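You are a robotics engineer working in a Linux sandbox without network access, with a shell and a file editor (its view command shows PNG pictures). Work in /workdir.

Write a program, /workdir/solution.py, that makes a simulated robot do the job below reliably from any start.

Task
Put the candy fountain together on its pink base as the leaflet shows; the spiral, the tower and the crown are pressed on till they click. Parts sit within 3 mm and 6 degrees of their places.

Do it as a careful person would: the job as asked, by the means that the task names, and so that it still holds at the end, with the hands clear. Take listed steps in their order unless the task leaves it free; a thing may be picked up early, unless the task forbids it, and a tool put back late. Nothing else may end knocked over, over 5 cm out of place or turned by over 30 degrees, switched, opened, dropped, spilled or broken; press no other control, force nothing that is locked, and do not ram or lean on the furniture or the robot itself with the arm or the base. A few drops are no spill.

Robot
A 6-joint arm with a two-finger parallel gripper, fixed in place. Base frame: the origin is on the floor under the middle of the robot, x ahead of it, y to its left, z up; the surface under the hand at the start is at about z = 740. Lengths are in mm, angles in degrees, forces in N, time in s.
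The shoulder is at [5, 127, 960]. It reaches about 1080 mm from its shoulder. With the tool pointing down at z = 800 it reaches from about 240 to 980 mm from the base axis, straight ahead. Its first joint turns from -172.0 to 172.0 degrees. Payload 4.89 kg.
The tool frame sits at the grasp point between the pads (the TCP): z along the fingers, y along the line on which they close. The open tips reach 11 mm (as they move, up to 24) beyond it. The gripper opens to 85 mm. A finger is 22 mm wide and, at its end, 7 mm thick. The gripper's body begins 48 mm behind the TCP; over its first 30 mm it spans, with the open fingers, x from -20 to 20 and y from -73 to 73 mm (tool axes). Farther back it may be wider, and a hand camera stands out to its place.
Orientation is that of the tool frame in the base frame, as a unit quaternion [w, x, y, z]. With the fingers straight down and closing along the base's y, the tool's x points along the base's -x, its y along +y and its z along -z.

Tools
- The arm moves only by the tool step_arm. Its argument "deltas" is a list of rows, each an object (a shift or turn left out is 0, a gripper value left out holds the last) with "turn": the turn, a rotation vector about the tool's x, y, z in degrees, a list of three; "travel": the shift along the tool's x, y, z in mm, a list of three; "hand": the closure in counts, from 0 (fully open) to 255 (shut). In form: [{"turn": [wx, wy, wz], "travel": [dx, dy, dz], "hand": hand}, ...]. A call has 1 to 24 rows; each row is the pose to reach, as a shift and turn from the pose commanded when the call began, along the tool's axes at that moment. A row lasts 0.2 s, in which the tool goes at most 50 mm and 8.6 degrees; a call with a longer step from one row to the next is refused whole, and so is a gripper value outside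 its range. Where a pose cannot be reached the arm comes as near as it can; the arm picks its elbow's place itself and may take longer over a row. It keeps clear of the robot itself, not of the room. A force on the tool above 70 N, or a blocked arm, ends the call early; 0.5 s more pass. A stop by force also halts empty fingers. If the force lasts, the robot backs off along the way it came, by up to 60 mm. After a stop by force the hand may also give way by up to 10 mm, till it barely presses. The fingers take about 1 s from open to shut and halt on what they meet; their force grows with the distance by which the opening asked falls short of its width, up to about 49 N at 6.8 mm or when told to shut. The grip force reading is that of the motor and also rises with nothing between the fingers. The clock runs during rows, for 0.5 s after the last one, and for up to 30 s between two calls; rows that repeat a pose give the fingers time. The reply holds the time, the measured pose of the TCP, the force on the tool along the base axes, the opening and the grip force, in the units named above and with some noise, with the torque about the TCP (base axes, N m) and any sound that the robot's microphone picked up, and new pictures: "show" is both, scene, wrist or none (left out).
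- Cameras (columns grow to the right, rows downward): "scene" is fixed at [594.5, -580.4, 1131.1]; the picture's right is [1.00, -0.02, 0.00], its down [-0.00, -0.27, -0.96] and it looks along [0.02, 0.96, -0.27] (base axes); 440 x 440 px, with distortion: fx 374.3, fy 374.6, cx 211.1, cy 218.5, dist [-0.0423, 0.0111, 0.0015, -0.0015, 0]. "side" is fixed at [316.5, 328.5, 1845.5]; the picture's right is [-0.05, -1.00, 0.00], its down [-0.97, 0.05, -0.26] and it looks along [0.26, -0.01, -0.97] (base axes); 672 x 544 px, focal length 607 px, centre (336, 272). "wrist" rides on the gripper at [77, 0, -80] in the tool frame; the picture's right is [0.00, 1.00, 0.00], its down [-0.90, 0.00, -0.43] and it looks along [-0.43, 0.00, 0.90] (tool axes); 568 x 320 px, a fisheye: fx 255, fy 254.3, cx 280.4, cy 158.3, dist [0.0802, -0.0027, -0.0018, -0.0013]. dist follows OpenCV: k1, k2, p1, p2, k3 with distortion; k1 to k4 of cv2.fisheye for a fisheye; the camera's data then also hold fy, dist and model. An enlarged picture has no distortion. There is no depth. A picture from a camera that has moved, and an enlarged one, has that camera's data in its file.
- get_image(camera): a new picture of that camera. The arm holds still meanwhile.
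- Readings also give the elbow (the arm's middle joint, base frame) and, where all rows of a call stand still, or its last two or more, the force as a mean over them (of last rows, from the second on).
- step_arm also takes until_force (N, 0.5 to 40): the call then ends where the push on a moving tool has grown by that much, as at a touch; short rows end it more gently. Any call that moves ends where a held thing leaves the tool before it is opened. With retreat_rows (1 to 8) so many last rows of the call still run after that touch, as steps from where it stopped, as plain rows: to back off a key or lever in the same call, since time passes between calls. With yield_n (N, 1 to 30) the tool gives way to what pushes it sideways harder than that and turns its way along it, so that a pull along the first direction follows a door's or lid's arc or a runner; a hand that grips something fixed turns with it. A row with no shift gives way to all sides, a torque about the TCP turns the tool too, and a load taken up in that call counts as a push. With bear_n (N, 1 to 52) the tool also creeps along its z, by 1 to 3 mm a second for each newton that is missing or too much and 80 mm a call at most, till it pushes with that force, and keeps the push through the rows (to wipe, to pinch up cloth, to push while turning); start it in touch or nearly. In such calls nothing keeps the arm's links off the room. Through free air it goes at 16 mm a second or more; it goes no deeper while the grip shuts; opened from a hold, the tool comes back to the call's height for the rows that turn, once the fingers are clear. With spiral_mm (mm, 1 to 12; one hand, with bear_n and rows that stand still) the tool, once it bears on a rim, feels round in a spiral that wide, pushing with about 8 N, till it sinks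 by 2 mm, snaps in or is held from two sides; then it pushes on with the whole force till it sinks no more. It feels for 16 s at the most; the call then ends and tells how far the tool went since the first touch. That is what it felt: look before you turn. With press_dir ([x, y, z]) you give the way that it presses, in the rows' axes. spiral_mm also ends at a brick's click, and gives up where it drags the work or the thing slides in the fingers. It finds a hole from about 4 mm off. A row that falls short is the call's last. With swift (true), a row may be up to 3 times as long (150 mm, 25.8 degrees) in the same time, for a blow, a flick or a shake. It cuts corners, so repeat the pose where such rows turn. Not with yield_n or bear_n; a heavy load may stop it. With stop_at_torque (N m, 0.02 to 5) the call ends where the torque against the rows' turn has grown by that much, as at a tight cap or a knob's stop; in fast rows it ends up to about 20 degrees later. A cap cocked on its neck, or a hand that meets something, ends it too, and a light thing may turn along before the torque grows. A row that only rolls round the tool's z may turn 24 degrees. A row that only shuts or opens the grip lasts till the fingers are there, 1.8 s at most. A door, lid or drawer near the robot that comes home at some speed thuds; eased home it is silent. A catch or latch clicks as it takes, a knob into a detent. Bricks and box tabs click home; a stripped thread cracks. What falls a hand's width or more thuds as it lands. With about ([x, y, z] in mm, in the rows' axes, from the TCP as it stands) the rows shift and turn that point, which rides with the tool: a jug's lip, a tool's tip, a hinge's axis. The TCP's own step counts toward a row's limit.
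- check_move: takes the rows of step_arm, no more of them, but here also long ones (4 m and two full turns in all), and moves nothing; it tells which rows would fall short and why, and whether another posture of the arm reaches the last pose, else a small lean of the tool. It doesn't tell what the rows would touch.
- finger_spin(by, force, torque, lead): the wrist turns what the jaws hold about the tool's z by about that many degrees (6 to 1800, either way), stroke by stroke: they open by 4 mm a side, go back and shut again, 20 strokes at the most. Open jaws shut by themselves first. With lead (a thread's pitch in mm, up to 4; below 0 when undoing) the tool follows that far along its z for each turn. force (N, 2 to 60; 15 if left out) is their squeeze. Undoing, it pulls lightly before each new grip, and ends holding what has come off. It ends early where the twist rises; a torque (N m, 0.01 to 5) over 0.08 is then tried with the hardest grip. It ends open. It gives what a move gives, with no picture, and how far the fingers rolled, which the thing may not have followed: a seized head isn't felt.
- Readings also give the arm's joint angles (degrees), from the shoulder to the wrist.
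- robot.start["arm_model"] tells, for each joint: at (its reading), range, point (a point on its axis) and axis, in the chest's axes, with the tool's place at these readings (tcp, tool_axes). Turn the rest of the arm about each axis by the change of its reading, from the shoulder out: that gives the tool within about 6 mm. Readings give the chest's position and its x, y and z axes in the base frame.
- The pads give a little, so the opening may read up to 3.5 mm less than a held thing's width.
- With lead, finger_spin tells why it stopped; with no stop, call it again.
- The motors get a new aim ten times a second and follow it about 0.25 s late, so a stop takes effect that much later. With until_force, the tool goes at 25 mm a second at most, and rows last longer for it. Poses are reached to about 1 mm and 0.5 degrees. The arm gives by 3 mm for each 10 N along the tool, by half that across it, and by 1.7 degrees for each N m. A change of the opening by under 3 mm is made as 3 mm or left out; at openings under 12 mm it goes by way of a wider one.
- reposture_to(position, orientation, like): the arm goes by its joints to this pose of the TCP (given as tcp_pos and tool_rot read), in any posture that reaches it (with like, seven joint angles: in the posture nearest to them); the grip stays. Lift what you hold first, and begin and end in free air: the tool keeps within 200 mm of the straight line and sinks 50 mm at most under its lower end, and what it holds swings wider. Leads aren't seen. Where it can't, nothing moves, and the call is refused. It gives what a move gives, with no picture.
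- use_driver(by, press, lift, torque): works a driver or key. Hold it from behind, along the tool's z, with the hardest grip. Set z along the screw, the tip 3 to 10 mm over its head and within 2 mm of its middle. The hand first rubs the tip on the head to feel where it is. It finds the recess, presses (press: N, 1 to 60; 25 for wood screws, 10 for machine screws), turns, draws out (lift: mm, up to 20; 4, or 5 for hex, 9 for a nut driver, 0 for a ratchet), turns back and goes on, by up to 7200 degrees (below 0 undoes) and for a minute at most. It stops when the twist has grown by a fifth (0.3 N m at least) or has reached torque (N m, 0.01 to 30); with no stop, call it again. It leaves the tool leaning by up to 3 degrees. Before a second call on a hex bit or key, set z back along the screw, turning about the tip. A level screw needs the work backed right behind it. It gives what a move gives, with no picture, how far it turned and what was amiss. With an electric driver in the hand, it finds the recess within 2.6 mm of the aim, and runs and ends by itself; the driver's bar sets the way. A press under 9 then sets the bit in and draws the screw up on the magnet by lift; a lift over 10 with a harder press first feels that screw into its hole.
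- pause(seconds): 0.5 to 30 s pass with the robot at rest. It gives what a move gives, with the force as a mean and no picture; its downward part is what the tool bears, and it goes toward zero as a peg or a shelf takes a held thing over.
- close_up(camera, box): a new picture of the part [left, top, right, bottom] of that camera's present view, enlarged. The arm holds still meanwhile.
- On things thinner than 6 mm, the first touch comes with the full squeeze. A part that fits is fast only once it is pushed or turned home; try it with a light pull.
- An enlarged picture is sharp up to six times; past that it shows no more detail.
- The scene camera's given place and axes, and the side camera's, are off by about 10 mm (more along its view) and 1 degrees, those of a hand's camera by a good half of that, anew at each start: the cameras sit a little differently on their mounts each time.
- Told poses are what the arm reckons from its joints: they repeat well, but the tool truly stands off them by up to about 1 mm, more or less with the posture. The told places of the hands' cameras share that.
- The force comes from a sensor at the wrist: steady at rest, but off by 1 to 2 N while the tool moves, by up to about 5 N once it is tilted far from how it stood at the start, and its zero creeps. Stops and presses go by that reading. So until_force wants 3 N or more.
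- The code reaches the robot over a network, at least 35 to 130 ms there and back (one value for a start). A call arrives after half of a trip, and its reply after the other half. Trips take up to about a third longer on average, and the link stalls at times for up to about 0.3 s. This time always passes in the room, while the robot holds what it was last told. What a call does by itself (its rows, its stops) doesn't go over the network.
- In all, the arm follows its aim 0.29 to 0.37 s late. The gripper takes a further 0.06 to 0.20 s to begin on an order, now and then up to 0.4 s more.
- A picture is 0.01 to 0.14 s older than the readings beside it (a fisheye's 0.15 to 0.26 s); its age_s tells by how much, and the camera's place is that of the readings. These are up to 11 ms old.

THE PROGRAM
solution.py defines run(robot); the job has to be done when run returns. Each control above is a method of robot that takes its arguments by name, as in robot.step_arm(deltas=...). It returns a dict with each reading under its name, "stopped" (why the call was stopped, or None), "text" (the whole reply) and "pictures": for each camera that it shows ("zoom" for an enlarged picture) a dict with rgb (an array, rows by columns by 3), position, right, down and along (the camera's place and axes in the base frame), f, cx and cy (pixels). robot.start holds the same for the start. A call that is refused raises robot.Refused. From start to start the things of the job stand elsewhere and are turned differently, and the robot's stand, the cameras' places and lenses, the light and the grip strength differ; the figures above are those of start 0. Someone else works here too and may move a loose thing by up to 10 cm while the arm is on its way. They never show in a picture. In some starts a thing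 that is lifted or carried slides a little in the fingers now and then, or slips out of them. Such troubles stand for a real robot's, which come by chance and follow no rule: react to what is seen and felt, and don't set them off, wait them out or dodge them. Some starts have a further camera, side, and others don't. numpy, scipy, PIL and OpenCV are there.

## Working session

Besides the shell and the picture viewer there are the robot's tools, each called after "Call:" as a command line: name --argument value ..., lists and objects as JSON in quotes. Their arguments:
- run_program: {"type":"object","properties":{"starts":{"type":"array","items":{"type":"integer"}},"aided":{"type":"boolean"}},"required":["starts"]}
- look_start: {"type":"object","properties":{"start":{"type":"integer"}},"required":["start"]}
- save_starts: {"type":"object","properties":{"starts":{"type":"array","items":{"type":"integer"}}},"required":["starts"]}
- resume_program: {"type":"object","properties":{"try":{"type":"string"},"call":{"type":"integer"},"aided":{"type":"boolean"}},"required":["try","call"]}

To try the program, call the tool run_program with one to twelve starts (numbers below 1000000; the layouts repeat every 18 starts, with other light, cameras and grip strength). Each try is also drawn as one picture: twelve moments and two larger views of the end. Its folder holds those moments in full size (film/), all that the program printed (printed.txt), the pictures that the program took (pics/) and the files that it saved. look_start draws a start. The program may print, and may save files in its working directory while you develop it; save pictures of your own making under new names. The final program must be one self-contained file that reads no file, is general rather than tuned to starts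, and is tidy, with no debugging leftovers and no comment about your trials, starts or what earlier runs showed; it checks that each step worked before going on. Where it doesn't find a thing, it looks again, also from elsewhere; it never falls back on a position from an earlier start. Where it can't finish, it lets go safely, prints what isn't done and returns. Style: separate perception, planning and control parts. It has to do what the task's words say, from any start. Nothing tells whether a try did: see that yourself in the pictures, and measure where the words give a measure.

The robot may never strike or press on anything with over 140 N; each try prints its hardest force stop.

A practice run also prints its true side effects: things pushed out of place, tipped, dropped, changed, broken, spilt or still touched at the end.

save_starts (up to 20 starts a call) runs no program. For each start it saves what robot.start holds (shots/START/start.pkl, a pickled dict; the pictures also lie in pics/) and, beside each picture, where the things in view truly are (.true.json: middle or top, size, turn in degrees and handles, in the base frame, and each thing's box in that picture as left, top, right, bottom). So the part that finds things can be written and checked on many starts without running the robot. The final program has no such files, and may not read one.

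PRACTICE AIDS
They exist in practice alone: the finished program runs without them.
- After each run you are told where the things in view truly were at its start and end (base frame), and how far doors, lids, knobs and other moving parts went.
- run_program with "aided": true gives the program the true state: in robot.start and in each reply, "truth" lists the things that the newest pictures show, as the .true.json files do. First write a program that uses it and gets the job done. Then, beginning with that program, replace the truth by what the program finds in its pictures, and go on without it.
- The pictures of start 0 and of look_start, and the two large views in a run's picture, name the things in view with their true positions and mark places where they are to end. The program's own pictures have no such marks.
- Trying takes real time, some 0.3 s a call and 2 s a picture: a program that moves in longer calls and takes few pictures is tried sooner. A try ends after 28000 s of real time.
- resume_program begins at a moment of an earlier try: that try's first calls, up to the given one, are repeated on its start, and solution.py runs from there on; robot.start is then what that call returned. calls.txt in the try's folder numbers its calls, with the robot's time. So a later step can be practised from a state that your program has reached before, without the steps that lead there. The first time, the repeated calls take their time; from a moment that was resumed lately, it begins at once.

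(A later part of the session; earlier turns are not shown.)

```bash
cd /workdir && ls && cat src/a_head.py src/b_parts.py
```

```text
build.py
dev.py
lib0.py
mont.py
mount0.npy
mount14.npy
pics
runs
shots
solution.py
src
start0
t1.py
t2.py
t3.py
t4.py
t5.py
t6.py
t7.py
t8.py
view
x_pano.py
"""Puts the candy fountain together on its pink base.

The file has five sections: the parts, perception (with the hand camera), planning, control and the
job itself.  Lengths are in mm, forces in N, and angles in degrees where not said otherwise.
"""
from collections import namedtuple
from functools import cached_property, lru_cache

import cv2
import numpy as np
from scipy import ndimage
from scipy.spatial.transform import Rotation

X, Y, UP = np.eye(3)


def unit(v):
    v = np.asarray(v, float)
    return v / np.maximum(np.linalg.norm(v, axis=-1, keepdims=True), 1e-12)


def turn(axis, degrees):
    """The rotation matrix for a turn about an axis."""
    return Rotation.from_rotvec(unit(axis) * np.radians(degrees)).as_matrix()


def heading(degrees):
    """Level unit vectors at these angles from the x axis."""
    angle = np.radians(np.asarray(degrees, float))
    return np.stack([np.cos(angle), np.sin(angle), np.zeros_like(angle)], axis=-1)


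def azimuth(v):
    return float(np.degrees(np.arctan2(v[1], v[0])))


def angle_between(a, b):
    return float(np.degrees(np.arccos(np.clip(unit(a) @ unit(b), -1.0, 1.0))))


def rotation_between(first, second):
    """The rotation vector, in the first's axes, that takes one orientation to another."""
    return Rotation.from_matrix(first.T @ second).as_rotvec(degrees=True)


def swing(a, b):
    """The smallest rotation that takes direction a to direction b."""
    normal = np.cross(a, b)
    return turn(normal if np.linalg.norm(normal) > 1e-9 else Y, angle_between(a, b))


def level_distance(a, b):
    return float(np.hypot(a[0] - b[0], a[1] - b[1]))


def lattice(*ranges):
    """All combinations of the values in some ranges, one a row."""
    return np.stack(np.meshgrid(*ranges, indexing="ij"), axis=-1).reshape(-1, len(ranges)).astype(float)


def around(reach, step):
    """Evenly spaced values from -reach to reach."""
    count = int(np.ceil(reach / step))
    return step * np.arange(-count, count + 1)


class Frame(namedtuple("Frame", "p R")):
    """A place and the matrix of its axes.  A part's frame is at its foot, with z toward its top."""

    def __matmul__(self, other):
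        return Frame(self.points(other.p), self.R @ other.R)

    def points(self, local):
        return local @ self.R.T + self.p

    def local(self, points):
        return (points - self.p) @ self.R

    def at(self, height):
        return self.p + height * self.axis

    def shifted(self, shift):
        return Frame(self.p + shift, self.R)

    def turned(self, rotation, pivot):
        return Frame(pivot + rotation @ (self.p - pivot), rotation @ self.R)

    def spun(self, degrees):
        return Frame(self.p, self.R @ turn(UP, degrees))

    @property
    def inverse(self):
        return Frame(-self.p @ self.R, self.R.T)

    @property
    def axis(self):
        return self.R[:, 2]

    @property
    def tilt(self):
        return angle_between(self.axis, UP)


# ======================================================================================
# The parts
# ======================================================================================

def convex_outline(corners):
    """The convex hull of some points in a plane, counter-clockwise."""
    return corners[cv2.convexHull(corners.astype(np.float32), returnPoints=False)[:, 0]]


def revolved(outline, spacing, phase):
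    """Points and normals on the surface that a (radius, height) outline sweeps round the z axis."""
    points, normals = [], []
    for start, end in zip(outline, np.roll(outline, -1, axis=0)):
        count, along = int(np.ceil(np.linalg.norm(end - start) / spacing)), unit(end - start)
        for radius, height in start + (np.arange(count)[:, None] + phase) / count * (end - start):
            out = heading(37 * len(points) + np.linspace(0, 360, int(6.3 * radius / spacing) + 3, False))
            points.append(radius * out + height * UP)
            normals.append(along[1] * out - along[0] * UP)
    return np.vstack(points), np.vstack(normals)


class Shape:
    """A round part, in its own frame.

    section: its wall as (radius, height) corners, counter-clockwise.
    rings:   the circles (radius, height) that show as edges in a picture.
    flanks:  the stretches of wall whose outline shows as an edge.
    """
    spins = (0,)

    def __init__(self, name, colour, section, rings, flanks=()):
        self.name, self.colour = name, colour
        self.section = np.array(section, float)
        self.rings = np.array(rings, float).reshape(-1, 2)
        self.flanks = np.array(flanks, float).reshape(-1, 2, 2)
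        self.envelope = self.section
        self.radius, self.height = self.section.max(axis=0)

    @property
    def size(self):
        """The radius of a ball round the part's middle that holds it."""
        return float(np.hypot(self.radius, self.height / 2))

    def edges(self, eye):
        """Points on the edges that the part could show to an eye, and the edges' directions."""
        facing = azimuth(eye)
        points, directions = [], []
        for radius, height in self.rings:
            angles = facing + np.linspace(0, 360, int(np.clip(2.2 * radius, 24, 72)), endpoint=False)
            points.append(height * UP + radius * heading(angles))
            directions.append(heading(angles + 90))
        for (r1, h1), (r2, h2) in self.flanks:
            cosine = (r1 + (r2 - r1) / (h2 - h1) * (eye[2] - h1)) / max(np.hypot(*eye[:2]), 1e-6)
            count = int(max(3, abs(h2 - h1) / 2.5))
            for side in (-1, 1) if abs(cosine) < 0.97 else ():
                out = heading(facing + side * np.degrees(np.arccos(cosine)))
                run = (r2 - r1) * out + (h2 - h1) * UP
                points.append(h1 * UP + r1 * out + (np.arange(count)[:, None] + 0.5) / count * run)
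                directions.append(np.tile(unit(run), (count, 1)))
        return np.vstack(points), np.vstack(directions)

    def hides(self, points, eye):
        """Which points the part hides from an eye."""
        rays = unit(eye - points)
        height, climb = points[:, 2:], np.where(np.abs(rays[:, 2:]) < 1e-6, 1e-6, rays[:, 2:])
        a, b, c = ((u * v)[:, :2].sum(axis=1, keepdims=True)
                   for u, v in ((rays, rays), (points, rays), (points, points)))
        (r1, h1), (r2, h2) = self.section.T, np.roll(self.section, -1, axis=0).T
        flat = np.abs(h2 - h1) < 1e-6
        reach = (h1[flat] - height) / climb
        radius = np.sqrt(np.maximum(a * reach ** 2 + 2 * b * reach + c, 0.0))
        hidden = ((reach > 0.8) & ((radius - r1[flat]) * (radius - r2[flat]) < 0)).any(axis=1)
        r1, h1, r2, h2 = r1[~flat], h1[~flat], r2[~flat], h2[~flat]
        slope = (r2 - r1) / (h2 - h1)
        wall, growth = r1 + slope * (height - h1), slope * climb
        a, b, c = a - growth ** 2, b - wall * growth, c - wall ** 2
        a = np.where(np.abs(a) < 1e-9, 1e-9, a)
        square = b * b - a * c
        for sign in (-1.0, 1.0):
            reach = (-b + sign * np.sqrt(np.maximum(square, 0.0))) / a
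            met = height + reach * climb
            hidden |= ((square > 1e-4) & (reach > 0.8) & ((met - h1) * (met - h2) < 0)).any(axis=1)
        return hidden

    @cached_property
    def skin(self):
        """Points spread over the part's surface, and the normals there."""
        return revolved(self.section, self.size / 6, 0.5)

    @cached_property
    def bulk(self):
        """Points on the part's convex hull."""
        return revolved(convex_outline(self.envelope), 16.0, 0.0)[0]

    @cached_property
    def rests(self):
        """The ways in which the part can rest on a top, as poses with its middle over the origin."""
        weight = self.skin[0][:, 2].mean()
        corners = convex_outline(np.vstack([self.envelope, self.envelope * [-1, 1]]))
        poses = []
        for start, end in zip(corners, np.roll(corners, -1, axis=0)):
            along, length = unit(end - start), np.linalg.norm(end - start)
            if along[1] >= 0 and length > 6 and -4 < ([0, weight] - start) @ along < length + 4:
                rotation = swing(along[1] * X - along[0] * UP, -UP)
                lift = start @ [along[1], -along[0]]
                poses.append(Frame(lift * UP - rotation[:, 2] * [1, 1, 0] * self.height / 2, rotation))
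        return sorted(poses, key=lambda pose: pose.tilt)

    def distance(self, points):
        """How far points are from the part; below 0 inside it."""
        flat = np.column_stack([np.hypot(points[:, 0], points[:, 1]), points[:, 2]])[:, None] - self.envelope
        runs = np.roll(self.envelope, -1, axis=0) - self.envelope
        shares = np.clip((flat * runs).sum(axis=2) / (runs ** 2).sum(axis=1), 0.0, 1.0)
        gap = np.linalg.norm(flat - shares[..., None] * runs, axis=2).min(axis=1)
        spanned = (flat[..., 1] > 0) != (flat[..., 1] > runs[:, 1])
        crossed = spanned & ((flat[..., 1] * runs[:, 0] - flat[..., 0] * runs[:, 1]) * runs[:, 1] > 0)
        return np.where(crossed.sum(axis=1) % 2 == 1, -gap, gap)


class Auger(Shape):
    """A round core with a right-handed flight that starts on its x axis."""
    spins = tuple(range(0, 360, 30))

    def __init__(self, name, colour, section, rings, flanks, radius, pitch, turns, start):
        super().__init__(name, colour, section, rings, flanks)
        self.radius, self.pitch, self.turns, self.start = radius, pitch, turns, start
        top = start + pitch * turns + 1.0
        self.envelope = np.vstack([[(0, 0), (radius, 0), (radius, top)], self.section[self.section[:, 1] > top]])

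    def edges(self, eye):
        points, directions = super().edges(eye)
        angles = np.arange(6, 360 * self.turns, 12)
        rim = self.radius * heading(angles) + (self.start + self.pitch * angles / 360)[:, None] * UP
        run = unit(self.radius * heading(angles + 90) + self.pitch / (2 * np.pi) * UP)
        return np.vstack([points, rim]), np.vstack([directions, run])

    def hides(self, points, eye):
        path = points[:, None] + np.arange(1.0, 100.0, 1.5)[:, None] * unit(eye - points)[:, None]
        angle = np.unwrap(np.arctan2(path[..., 1], path[..., 0]), axis=1) / (2 * np.pi)
        rise = (path[..., 2] - self.start) / self.pitch
        within = (np.hypot(path[..., 0], path[..., 1]) < self.radius - 0.2) & (rise > 0) & (rise < self.turns)
        crossed = np.diff(np.floor(rise - angle), axis=1) != 0
        return super().hides(points, eye) | (crossed & within[:, 1:]).any(axis=1)


class Bowl(Shape):
    """A round part with three pins on its floor, one of them on its x axis."""
    PIN_CIRCLE, PIN_RADIUS, PIN_TOP = 27.5, 2.5, 18.0

    def distance(self, points):
        pins = self.PIN_CIRCLE * heading([0, 120, 240])
        beside = np.linalg.norm((points[:, None] - pins)[..., :2], axis=2).min(axis=1) - self.PIN_RADIUS
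        beyond = np.maximum(points[:, 2] - self.PIN_TOP, -points[:, 2])
        return np.minimum(super().distance(points), np.maximum(beside, beyond))


def tier_shape(name, radius, bore, height):
    """A dome under a short collar."""
    neck = bore + 3.15
    sweep = np.radians([0, 15, 30, 45, 60, 75, 90])
    dome = np.column_stack([neck + (radius - neck) * np.cos(sweep) ** 1.25, (height - 9.0) * np.sin(sweep)])
    inside = dome[-3::-1] - [1.5, 0.0]
    section = [*dome, (neck, height), (bore, height), (bore, height - 12), (bore + 2, height - 14),
               (neck, height - 14), (neck, height - 11), *inside]
    return Shape(name, "metal", section, [(bore, height), (neck, height)])


BASE = Shape("base", "pale",
             [(0, 0), (60, 0), (66, 8), (67, 20), (65.5, 32), (61, 51.5), (56.8, 53), (56.8, 57.2), (52.6, 57.2),
              (50.4, 54), (50.4, 52.5), (4, 52.5), (4, 92), (2.6, 95), (0, 95)],
             [(56.8, 57.2), (52.6, 57.2), (2.6, 95)], [[(4, 53), (4, 92)]])
BASIN = Bowl("basin", "metal",
             [(4.7, 0), (50, 0), (50, 4), (66, 10), (76, 18), (79.4, 24), (79.4, 36.1), (76.7, 36.1), (76.7, 24),
              (74, 20), (65, 12), (50, 7), (45, 3), (10.4, 3), (10.4, 16.1), (4.75, 16.1)],
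             [(79.4, 36.1), (76.7, 36.1), (4.75, 16.1)])
SEAL = Shape("seal", "red",
             [(5.5, 0), (10, 0), (10, 9), (5.5, 9), (4.5, 7.8), (4.5, 1.2)],
             [(10, 9), (10, 0), (4.5, 7.8)], [[(10, 0), (10, 9)]])
SPIRAL = Auger("spiral", "pale",
               [(0, 0), (7.5, 0), (7.5, 18), (4.5, 22), (4.5, 89), (3.5, 93), (3.5, 108.5), (2, 111.5), (0, 111.5)],
               [(7.5, 0), (2, 111.5)], [[(7.5, 0), (7.5, 18)], [(4.5, 22), (4.5, 89)], [(3.5, 93), (3.5, 108.5)]],
               radius=12.0, pitch=19.6, turns=4.5, start=1.5)
TOWER = Shape("tower", "pale",
              [(15.4, 0), (24, 0), (25, 1), (25, 52), (22, 52), (22, 76), (19, 76), (19, 100), (16, 100), (16, 128),
               (13.5, 128), (13.5, 3)],
              [(15.4, 0), (25, 1), (25, 52), (22, 76), (19, 100), (16, 128), (13.5, 128)],
              [[(25, 1), (25, 52)], [(22, 52), (22, 76)], [(19, 76), (19, 100)], [(16, 100), (16, 128)]])
LARGE = tier_shape("large tier", 60.0, 22.35, 32.2)
MEDIUM = tier_shape("medium tier", 49.0, 19.4, 29.0)
SMALL = tier_shape("small tier", 38.0, 16.45, 26.0)
GUIDE = Shape("guide", "black",
              [(4, 0), (11, 0), (13, 2), (13, 7), (16, 7), (16, 16), (4, 16)],
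              [(16, 16), (16, 7), (4, 16), (9.9, 16)], [[(16, 7), (16, 16)]])
CROWN = Shape("crown", "metal",
              [(17.5, 0), (19.5, 0), (19.5, 20), (27, 30), (27, 31.3), (25.6, 31.3), (18, 20.9), (10.9, 20.9),
               (10.9, 19), (16.5, 19), (16.5, 2)],
              [(27, 31.3), (25.6, 31.3), (10.9, 20.9), (18, 20.9)])
PEG = Shape("drying peg", None, [(0, 0), (43, 0), (43, 12), (4, 12), (4, 26), (0, 26)], ())
PEG_TOP = 12.0
BASE.envelope = np.vstack([[(0, 0), (82, 0), (82, 40)], BASE.section[5:]])      # with room for its knob


def tip_reach(opening):
    """How far the fingertips reach beyond the TCP at an opening."""
    return float(np.interp(opening, [15, 21, 31, 41, 52.4, 68.3, 85.3], [24.5, 24.3, 23.8, 22.8, 20.8, 17.1, 11.2]))


def finger_boxes(opening):
    """The fingers and their links as boxes (lowest and highest corner) in the tool's frame."""
    gap, tip = opening / 2.0, tip_reach(opening)
    right = np.array([((-11, gap, tip - 38), (11, gap + 7.5, tip)),
                      ((-8, gap + 7, tip - 38), (8, gap + 13, tip - 3)),
                      ((-14, gap, tip - 50), (14, gap + 20, tip - 36)),
                      ((-20, min(gap, 13), tip - 60), (20, gap + 31, tip - 42)),
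                      ((-20, 0, -78), (20, 60 + 0.15 * opening, -48))], float)
    return np.vstack([right, np.sort(right * [1, -1, 1], axis=1)])
```

```bash
cd /workdir && cat src/c_vision.py src/d_finding.py
```

```text
# ======================================================================================
# Perception: pictures, and fitting a part's edges to them
# ======================================================================================

TABLE_HEIGHT = 740.0    # as told; it is measured more closely at the fountain's base
EDGE_CONTRAST = 0.06    # a step in colour, as a share of the brightness, that counts as half an edge
Fit = namedtuple("Fit", "pose match count")


class View:
    """One picture of the hand camera.  mount is the error of its told pose: a turn (rad) and a shift."""

    def __init__(self, picture, mount, tool, opening):
        self.picture, self.tool, self.opening = picture, tool, opening
        self.rgb = cv2.GaussianBlur(np.asarray(picture["rgb"], np.float32), (0, 0), 0.7)
        self.fields = {}
        self.remount(mount)

    def remount(self, mount):
        told = Rotation.from_matrix(np.column_stack([self.picture[k] for k in ("right", "down", "along")]))
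        self.R = (told * Rotation.from_rotvec(mount[:3])).as_matrix()
        self.eye = np.asarray(self.picture["position"], float) + told.apply(mount[3:])

    def project(self, points):
        return pixels((points - self.eye) @ self.R, self.picture) - 0.5

    def grain(self, point):
        """The width of a pixel at a point."""
        return float(np.linalg.norm(point - self.eye)) / self.picture["f"]

    def frames(self, points):
        """Which points fall in the picture."""
        uv = self.project(points)
        inside = ((uv > 3) & (uv < np.array(self.rgb.shape[1::-1]) - 4)).all(axis=-1)
        return inside & (unit(points - self.eye) @ self.R[:, 2] > 0.5)

    def shows(self, points):
        """Which points fall in the picture and are not behind the robot's own hand."""
        seen = self.frames(points)
        seen[seen] = ~behind_hand(self.tool.local(points[seen]), self.tool.local(self.eye), self.opening)
        return seen

    def read(self, layer, points):
        """A layer of the picture at points in space."""
        uv = self.project(points).astype(np.float32)
        grid = uv.reshape(-1, uv.shape[-2], 2)
        found = [cv2.remap(layer, grid[k:k + 30000], None, cv2.INTER_LINEAR) for k in range(0, len(grid), 30000)]
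        return np.concatenate(found).reshape(uv.shape[:-1] + layer.shape[2:])

    def edge_field(self, blur):
        """The picture's edges as vectors at twice their normals' angles, smeared by so many pixels."""
        blur = max(round(blur * 2) / 2, 0.5)
        if blur not in self.fields:
            level = cv2.GaussianBlur(self.rgb.mean(axis=2), (0, 0), 2.0)[..., None] + 25.0
            smooth = cv2.GaussianBlur(self.rgb, (0, 0), 0.7)
            du, dv = (cv2.Sobel(smooth, cv2.CV_32F, *order) / (3 * level) for order in ((1, 0), (0, 1)))
            uu, vv, uv = (du * du).sum(axis=2), (dv * dv).sum(axis=2), (du * dv).sum(axis=2)
            field = np.dstack([uu - vv, 2 * uv]) / (uu + vv + 4 * EDGE_CONTRAST ** 2)[..., None]
            self.fields[blur] = cv2.GaussianBlur(field, (0, 0), blur)
        return self.fields[blur]


def pixels(rays, lens):
    """Where rays, given in a camera's axes, meet its picture."""
    side, depth = rays[..., :2], rays[..., 2:]
    if lens.get("model") == "fisheye":
        off_axis = np.maximum(np.linalg.norm(side, axis=-1, keepdims=True), 1e-9)
        angle = np.minimum(np.arctan2(off_axis, depth), 1.5)
        flat = side / off_axis * angle * np.polyval([*lens["dist"][3::-1], 1.0], angle ** 2)
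    else:
        flat = side / np.maximum(depth, 1.0)
    return flat * [lens["f"], lens.get("fy", lens["f"])] + [lens["cx"], lens["cy"]]


def behind_hand(points, eye, opening):
    """Which points, in the tool's frame, the fingers and their links hide from the eye."""
    hidden = np.zeros(len(points), bool)
    rays = points - eye
    rays[np.abs(rays) < 1e-9] = 1e-9
    for low, high in finger_boxes(opening):
        first, second = (low - 1.0 - eye) / rays, (high + 1.0 - eye) / rays
        enter, leave = np.minimum(first, second).max(axis=1), np.maximum(first, second).min(axis=1)
        hidden |= (enter < leave) & (enter < 1.0) & (leave > 0.0)
    return hidden


def unhidden(view, points, parts):
    """Which points a view shows, past the hand and the parts (a shape's pose by shape)."""
    seen = view.shows(points)
    for shape, pose in parts.items():
        if seen.any():
            seen[seen] = ~shape.hides(pose.local(points[seen]), pose.local(view.eye))
    return seen


def visible_edges(view, group, others):
    """The edge points of a group of parts that a view can show, with the directions along and across them."""
    found = [(pose, *shape.edges(pose.local(view.eye))) for shape, pose in group.items()]
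    points = np.vstack([pose.points(local) for pose, local, _ in found])
    directions = np.vstack([runs @ pose.R.T for pose, _, runs in found])
    normals = np.cross(directions, unit(points - view.eye))
    keep = unhidden(view, points, {**others, **group}) & (np.linalg.norm(normals, axis=1) > 0.15)
    return points[keep], directions[keep], unit(normals[keep])


def edge_scores(view, points, directions, shifts, step):
    """How well edge points fall on the picture's edges, for each of some shifts that lie a step apart."""
    if len(points) < 12:
        return np.zeros(len(shifts))
    du, dv = unit(view.project(points + 0.1 * directions) - view.project(points)).T
    field = view.read(view.edge_field(0.5 * step / view.grain(points.mean(axis=0))), points + shifts[:, None])
    return (field[..., 0] * (dv * dv - du * du) - field[..., 1] * 2 * du * dv).mean(axis=1)


def edge_offsets(view, points, directions, normals, reach):
    """How far across each expected edge the nearest real one lies, and how sure that is (0 to 1)."""
    grain = view.grain(points.mean(axis=0))
    reach = max(reach, 1.5 * grain)
    step = max(0.8 * grain, reach / 16.0)
    offsets = around(reach + 3 * step, step)
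    line = points[:, None] + offsets[:, None] * normals[:, None]
    tone = sum(view.read(view.rgb, line + side * grain * directions[:, None]) for side in (-1.5, 0, 1.5)) / 3
    slope = np.linalg.norm(tone[:, 3:] + tone[:, 2:-1] - tone[:, 1:-2] - tone[:, :-3], axis=2) / 2
    before, here, after = slope[:, :-2], slope[:, 1:-1], slope[:, 2:]
    between = np.clip((after - before) / np.maximum(2 * here - before - after, 1e-6), -1, 1)
    places = offsets[2:-3] + 0.5 * step * (1 + between)
    contrast = here / (tone[:, 2:-3].mean(axis=2) + 25.0)
    sure = np.where((here >= before) & (here > after), contrast ** 2 / (contrast ** 2 + EDGE_CONTRAST ** 2), 0.0)
    best = (sure * np.exp(-2.0 * (places / reach) ** 2)).argmax(axis=1)
    rows = np.arange(len(points))
    return places[rows, best], sure[rows, best]


def edge_terms(view, group, others, reach):
    """The visible edge points, their normals, the offsets to the real edges and the weights of these."""
    points, directions, normals = visible_edges(view, group, others)
    if not len(points):
        return points, normals, np.zeros(0), np.zeros(0)
    offsets, sure = edge_offsets(view, points, directions, normals, reach)
    scale = 0.5 * max(reach, 1.5 * view.grain(points.mean(axis=0)))
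    return points, normals, offsets, sure / (1.0 + (offsets / scale) ** 4)


def refine(views, group, others, slack, start=2.0, axes=np.eye(3)):
    """Moves a group of parts as one till its edges lie on those in the views.

    slack: how far it is thought to be off along the three axes and round them.
    Gives the moved group, the share of its visible edges that were found, and how many were visible.
    """
    shape, pose = next(iter(group.items()))
    pivot = pose.at(shape.height / 2)
    stiffness = 1.0 / np.r_[slack[:3], np.radians(slack[3:])] ** 2
    total, weights = np.zeros(6), np.zeros(0)
    for reach in np.r_[np.geomspace(start, 0.7, 6), 0.7]:
        terms = zip(*(edge_terms(view, group, others, reach) for view in views))
        points, normals, offsets, weights = map(np.concatenate, terms)
        if len(points) < 12:
            return group, 0.0, len(points)
        rows = np.hstack([normals @ axes, np.cross(points - pivot, normals) @ axes])
        weighted = rows.T * weights / (0.5 * reach) ** 2
        change = np.linalg.solve(weighted @ rows + np.diag(stiffness), weighted @ offsets - stiffness * total)
        rotation, shift = Rotation.from_rotvec(axes @ change[3:]).as_matrix(), axes @ change[:3]
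        group = {shape: pose.turned(rotation, pivot).shifted(shift) for shape, pose in group.items()}
        total, pivot = total + change, pivot + shift
    return group, float(weights.mean()), len(weights)


def best_shift(view, group, others, shifts, step):
    """The shift that lays a group's edges best on a view's, after its score."""
    points, directions, _ = visible_edges(view, group, others)
    thinning = len(points) // 100 + 1
    scores = edge_scores(view, points[::thinning], directions[::thinning], shifts, step)
    return scores.max(), shifts[scores.argmax()]


def sight_shifts(view, point, across, along, step):
    """A grid of shifts that reaches so far across and along the line of sight to a point."""
    return lattice(around(across, step), around(across, step), around(along, 4 * step)) @ swing(UP, point - view.eye).T


def best_fit(view, shape, guesses, shifts, step, others, slack, axes=np.eye(3)):
    """The pose that fits a view best among some guesses, each shifted in all the given ways."""
    ranked = [(*best_shift(view, {shape: guess}, others, shifts, step), guess) for guess in guesses]
    fits = []
    for _, shift, guess in sorted(ranked, key=lambda entry: -entry[0])[:3]:
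        group, match, count = refine([view], {shape: guess.shifted(shift)}, others, slack, 1.5 * step + 0.5, axes)
        fits.append(Fit(group[shape], match, count))
    return max(fits, key=lambda fit: fit.match)


def calibrate(views, shape, pose):
    """Finds the camera's mount, and the place of an upright part, from views of it from several sides."""
    mount, first = np.zeros(6), pose.p
    doubt = np.r_[np.radians([1.0] * 3), [8.0] * 3, 20.0, 20.0, 1.5]
    for search in (16.0, 3.0, 2.0):
        normal = np.diag(doubt ** -2.0)
        pull = -np.r_[mount, pose.p - [*first[:2], TABLE_HEIGHT]] / doubt ** 2
        misses = []
        for view in views:
            shifts = sight_shifts(view, pose.p, search, search, 1.0)
            fit = best_fit(view, shape, [pose], shifts, 1.0, {}, np.array([5, 5, 5, 1.0, 1.0, 0.01]))
            if fit.match > 0.55:
                points, normals, offsets, weights = edge_terms(view, {shape: fit.pose}, {}, 0.7)
                offsets = offsets + ((points - pose.points(fit.pose.local(points))) * normals).sum(axis=1)
                rows = np.hstack([-np.cross(points - view.eye, normals) @ view.R, -normals @ view.R, normals])
                weighted = rows.T * weights * 60.0 / weights.sum()
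                normal, pull = normal + weighted @ rows, pull + weighted @ offsets
                misses.append(np.sqrt(np.average(offsets ** 2, weights=weights)))
        change = np.linalg.solve(normal, pull)
        mount, pose = mount + change[:6], pose.shifted(change[6:])
        for view in views:
            view.remount(mount)
    return mount, pose, misses


def pin_spin(view, bowl, pose):
    """The turn of a bowl that puts its pins where a view shows them."""
    angles = np.arange(0, 360, 2)
    points = pose.points(bowl.PIN_CIRCLE * heading(angles)[:, None] + np.arange(6, 17, 2)[:, None] * UP)
    grey = view.rgb.mean(axis=2)
    blur = 1.0 / view.grain(pose.p)
    detail = np.abs(cv2.GaussianBlur(grey, (0, 0), 0.6 * blur) - cv2.GaussianBlur(grey, (0, 0), 2.0 * blur))
    shown = view.shows(points.reshape(-1, 3)).reshape(points.shape[:2])
    strength = (np.sqrt(view.read(detail, points)) * shown).sum(axis=1).reshape(3, -1).sum(axis=0)
    strength /= np.maximum(shown.sum(axis=1).reshape(3, -1).sum(axis=0), 1)
    return float(angles[ndimage.gaussian_filter1d(strength, 2.0, mode="wrap").argmax()])


# ======================================================================================
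# Perception: the table and what stands on it
# ======================================================================================

FOUND = 0.58    # the share of a part's edges that must show for it to count as found
SAFETY = 8.0    # how much obstacles are grown for the map's errors


def tints(rgb):
    """Colour apart from brightness: the logarithms of red and of blue over green."""
    levels = np.log(rgb + 8.0)
    return levels[..., [0, 2]] - levels[..., 1:2]


class Palette:
    """Tells the colours of the things from that of the wooden table, in the light that there is."""

    def __init__(self, views):
        rgb = np.vstack([view.rgb[::3, ::3].reshape(-1, 3) for view in views])
        rgb = rgb[(rgb.min(axis=1) > 25) & (rgb.max(axis=1) < 245)]
        tint = tints(rgb)
        warmth = tint @ [1.0, -1.0]
        warm = warmth > np.percentile(warmth, [10, 92]).mean()
        self.wood, self.grey = np.median(tint[warm], axis=0), np.median(tint[~warm], axis=0)
        self.level = float(np.median(rgb[warm]))

    def masks(self, view):
        """For each colour, where a view has it."""
        tint, span = tints(view.rgb) - self.wood, self.grey - self.wood
        greyness = tint @ span / (span @ span)
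        redness = tint @ [span[1], -span[0]] / (span @ span)
        wood = (greyness < 0.5) & (redness < 0.35)
        brightness = view.rgb.mean(axis=2)
        level = np.median(brightness[wood]) if wood.mean() > 0.1 else self.level
        return {"wood": wood, "red": (redness > 0.5) & (greyness < 0), "pale": ~wood & (brightness > 0.7 * level),
                "metal": ~wood & (brightness > 0.5 * level), "black": (greyness > 0.3) & (brightness < level)}


class Block(namedtuple("Block", "normals offsets")):
    """A convex obstacle: what lies behind all of its faces."""

    def distance(self, points):
        return (points @ self.normals.T - self.offsets).max(axis=1)


def sides_of(cells, tolerance):
    """The sides of the convex outline of some points: their middles, outward normals and lengths."""
    hull = cv2.convexHull(cells[:, :2].astype(np.float32))
    rough = cv2.approxPolyDP(hull, tolerance, True)
    corners = (rough if len(rough) > 2 else cv2.boxPoints(cv2.minAreaRect(hull))).reshape(-1, 2).astype(float)
    corners = np.column_stack([corners, np.full(len(corners), cells[0, 2])])
    runs = np.roll(corners, -1, axis=0) - corners
    middles, normals = corners + runs / 2, unit(np.cross(runs, UP))
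    normals *= np.sign(((middles - corners.mean(axis=0)) * normals).sum(axis=1, keepdims=True))
    return middles, normals, np.linalg.norm(runs, axis=1)


class TableMap:
    """A grid on the table's plane that notes where the bare wood was seen."""
    CELL, EXTENT = 5.0, 1400.0

    def __init__(self, palette):
        self.palette = palette
        steps = around(self.EXTENT, self.CELL)
        self.cells = (lattice(steps, steps, [TABLE_HEIGHT]) + ARM_AXIS * [1, 1, 0]).reshape(len(steps), -1, 3)
        self.blur = np.full(self.cells.shape[:2], np.inf)       # of the sharpest view of each cell
        self.covered = np.zeros(self.blur.shape, bool)          # that view showed something else than wood
        self.bare = np.zeros(self.blur.shape, bool)             # some view showed wood

    def add(self, view):
        rays = self.cells - view.eye
        blur = (rays ** 2).sum(axis=2) / np.abs(rays[..., 2]) / view.picture["f"]
        seen = blur < 12.0
        seen[seen] = view.shows(self.cells[seen])
        if not seen.any():
            return
        wood = np.zeros(seen.shape, bool)
        layer = self.palette.masks(view)["wood"].astype(np.float32)
        wood[seen] = view.read(layer, self.cells[seen][:, None])[:, 0] > 0.5
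        sharper = seen & (blur < self.blur)
        self.blur[sharper], self.covered[sharper] = blur[sharper], ~wood[sharper]
        self.bare |= wood

    def outline(self):
        """The cells of the table's top, with all that stands on it."""
        labels, _ = ndimage.label(ndimage.binary_opening(self.bare, iterations=3))
        wood = labels == np.bincount(labels[labels > 0]).argmax()
        top = np.zeros(wood.shape, np.uint8)
        cv2.fillConvexPoly(top, cv2.convexHull(cv2.findNonZero(wood.astype(np.uint8))), 1)
        return top > 0

    def patches(self, mask, smallest):
        """The cells of each connected patch of a mask that has at least this area."""
        labels, count = ndimage.label(mask)
        areas = np.bincount(labels.ravel()) * self.CELL ** 2
        return [self.cells[labels == k] for k in range(1, count + 1) if areas[k] >= smallest]

    def walls(self):
        """A wall is taken to stand at each long side of the table that faces away from the robot."""
        seen = self.cells[np.isfinite(self.blur)]
        return [Block(-normal[None], np.array([SAFETY - normal @ middle]))
                for middle, normal, length in zip(*sides_of(self.cells[self.outline()], 25.0))
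                if length > 300 and normal @ (middle - ARM_AXIS) > 100
                and np.linalg.norm(seen - middle - 60 * normal, axis=1).min() < 30]

    def apart_from(self, parts, margin):
        """The cells within the table's outline that are not under or close by these parts."""
        free = ndimage.binary_erosion(self.outline(), iterations=3)
        for shape, pose in parts.items():
            near = free & (np.linalg.norm(self.cells - pose.at(shape.height / 2), axis=2) < 2 * shape.size + margin)
            shadow = cv2.convexHull(pose.points(shape.bulk)[:, :2].astype(np.float32))
            free[near] = [cv2.pointPolygonTest(shadow, cell[:2].tolist(), True) < -margin for cell in self.cells[near]]
        return free

    def clutter(self, parts):
        """Blocks for what else stands on the table.  The largest is the leaflet, which is tall and leans back."""
        hidden = self.apart_from(parts, 12.0) & ~self.bare & np.isfinite(self.blur)
        patches = self.patches(ndimage.binary_opening(hidden, iterations=3), 3000)
        blocks = []
        for cells in patches:
            middles, normals, lengths = sides_of(cells, 12.0)
            height = 0.4 * self.CELL * np.sqrt(len(cells))
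            if len(cells) == max(map(len, patches)) and len(cells) * self.CELL ** 2 > 35000:
                front = np.argmax(lengths * -(normals @ outward(cells.mean(axis=0))))
                height, normals[front] = 275.0, unit(normals[front] + 0.48 * UP)
            offsets = np.r_[(normals * middles).sum(axis=1) + SAFETY, TABLE_HEIGHT + height]
            blocks.append(Block(np.vstack([normals, UP]), offsets))
        return blocks

    def next_blob(self, parts, visited):
        """The place on the table, not yet looked at closely, where a missing part most likely stands."""
        open_cells = self.apart_from(parts, 15.0) & self.covered
        open_cells &= np.linalg.norm((self.cells - ARM_AXIS)[..., :2], axis=2) < 1150
        places = []
        for cells in self.patches(open_cells, 100):
            large = np.ptp(cells, axis=0).max() > 220
            for place in visited:
                cells = cells[np.linalg.norm(cells - place, axis=1) > 65]
            if len(cells) * self.CELL ** 2 >= 100:
                nearest = cells[np.linalg.norm(cells - ARM_AXIS, axis=1).argmin()]
                place = cells[np.linalg.norm(cells - nearest, axis=1) < (90 if large else 180)].mean(axis=0)
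                places.append((level_distance(place, ARM_AXIS) + 300 * large, place))
        return min(places, key=lambda entry: entry[0])[1] if places else None

    def open_places(self, radius):
        """Places on a coarse grid with nothing but bare wood within a radius."""
        room = ndimage.distance_transform_edt(self.outline() & self.bare) * self.CELL
        return self.cells[::6, ::6][room[::6, ::6] > radius]


def colour_share(view, masks, shape, pose, shifts, others):
    """For each shift, the share of a part's visible surface that has the part's colour in a view."""
    points, normals = pose.points(shape.skin[0]), shape.skin[1] @ pose.R.T
    sight = unit(view.eye - points)
    facing = (normals * sight).sum(axis=1)
    mirrored = 2 * facing * normals[:, 2] - sight[:, 2]
    keep = (facing > 0.3) & (mirrored > (0.2 if shape.colour == "metal" else -1.0))     # metal may mirror the wood
    keep[keep] = unhidden(view, points[keep], {**others, shape: pose})
    if keep.sum() < 3:
        return np.zeros(len(shifts))
    points = points[keep][::keep.sum() // 24 + 1]
    return view.read(masks[shape.colour].astype(np.float32), points + shifts[:, None]).mean(axis=1)


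def wood_round(view, masks, shape, pose, others):
    """The share of bare wood in the table close round a part."""
    ring = (pose.at(shape.height / 2) + (shape.size + 6) * heading(np.arange(0, 360, 10))) * [1, 1, 0]
    ring += TABLE_HEIGHT * UP
    ring = ring[unhidden(view, ring, {**others, shape: pose})]
    return float(view.read(masks["wood"].astype(np.float32), ring).mean()) if len(ring) > 5 else 0.0


def spot(view, masks, shape, rests, place, reach, others):
    """Looks for a part that rests, in one of some ways, within some reach of a place on the table."""
    step = 2.0 if shape.size > 25 else 1.5
    shifts = lattice(around(reach, step), around(reach, step), [0.0])
    for other, pose in others.items():
        shifts = shifts[other.distance(pose.local(place + shifts + 5 * UP)) > 0.5 * shape.radius]
    ranked = []
    for rest in rests:
        for yaw in range(0, 360, 12) if 5 < rest.tilt < 175 else [0]:
            guess = Frame(place, turn(UP, yaw)) @ rest
            likely = shifts[colour_share(view, masks, shape, guess, shifts, {}) > 0.6]
            if len(likely):
                ranked.append((*best_shift(view, {shape: guess}, {}, likely, step), guess))
    fits = []
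    for _, shift, guess in sorted(ranked, key=lambda entry: -entry[0])[:4]:
        guess = guess.shifted(shift)
        fit = fit_resting(view, shape, guess, 8.0 if shape.height > 100 else 3.0, 12.0, others)
        if (fit.match > FOUND and fit.count > 30 and abs(fit.pose.p[2] - guess.p[2]) < 14
                and colour_share(view, masks, shape, fit.pose, np.zeros((1, 3)), others)[0] > 0.7
                and wood_round(view, masks, shape, fit.pose, others) > 0.35):
            fits.append(fit)
    return max(fits, key=lambda fit: fit.match, default=None)


def fit_resting(view, shape, guess, reach, depth, others):
    """Fits a part that rests about as guessed: within a reach across the line of sight and a depth along it."""
    middle, lying = guess.at(shape.height / 2), 5 < guess.tilt < 175
    guesses = [guess.spun(spin).turned(turn(UP, yaw), middle)
               for spin in shape.spins for yaw in ((-5, 0, 5) if lying else (0,))]
    slack = np.array([5.0, 5.0, 0.4 * depth + 0.3, 0.7, 0.7, 8.0])
    return best_fit(view, shape, guesses, sight_shifts(view, middle, reach, depth, 1.0), 1.0, others, slack)
```

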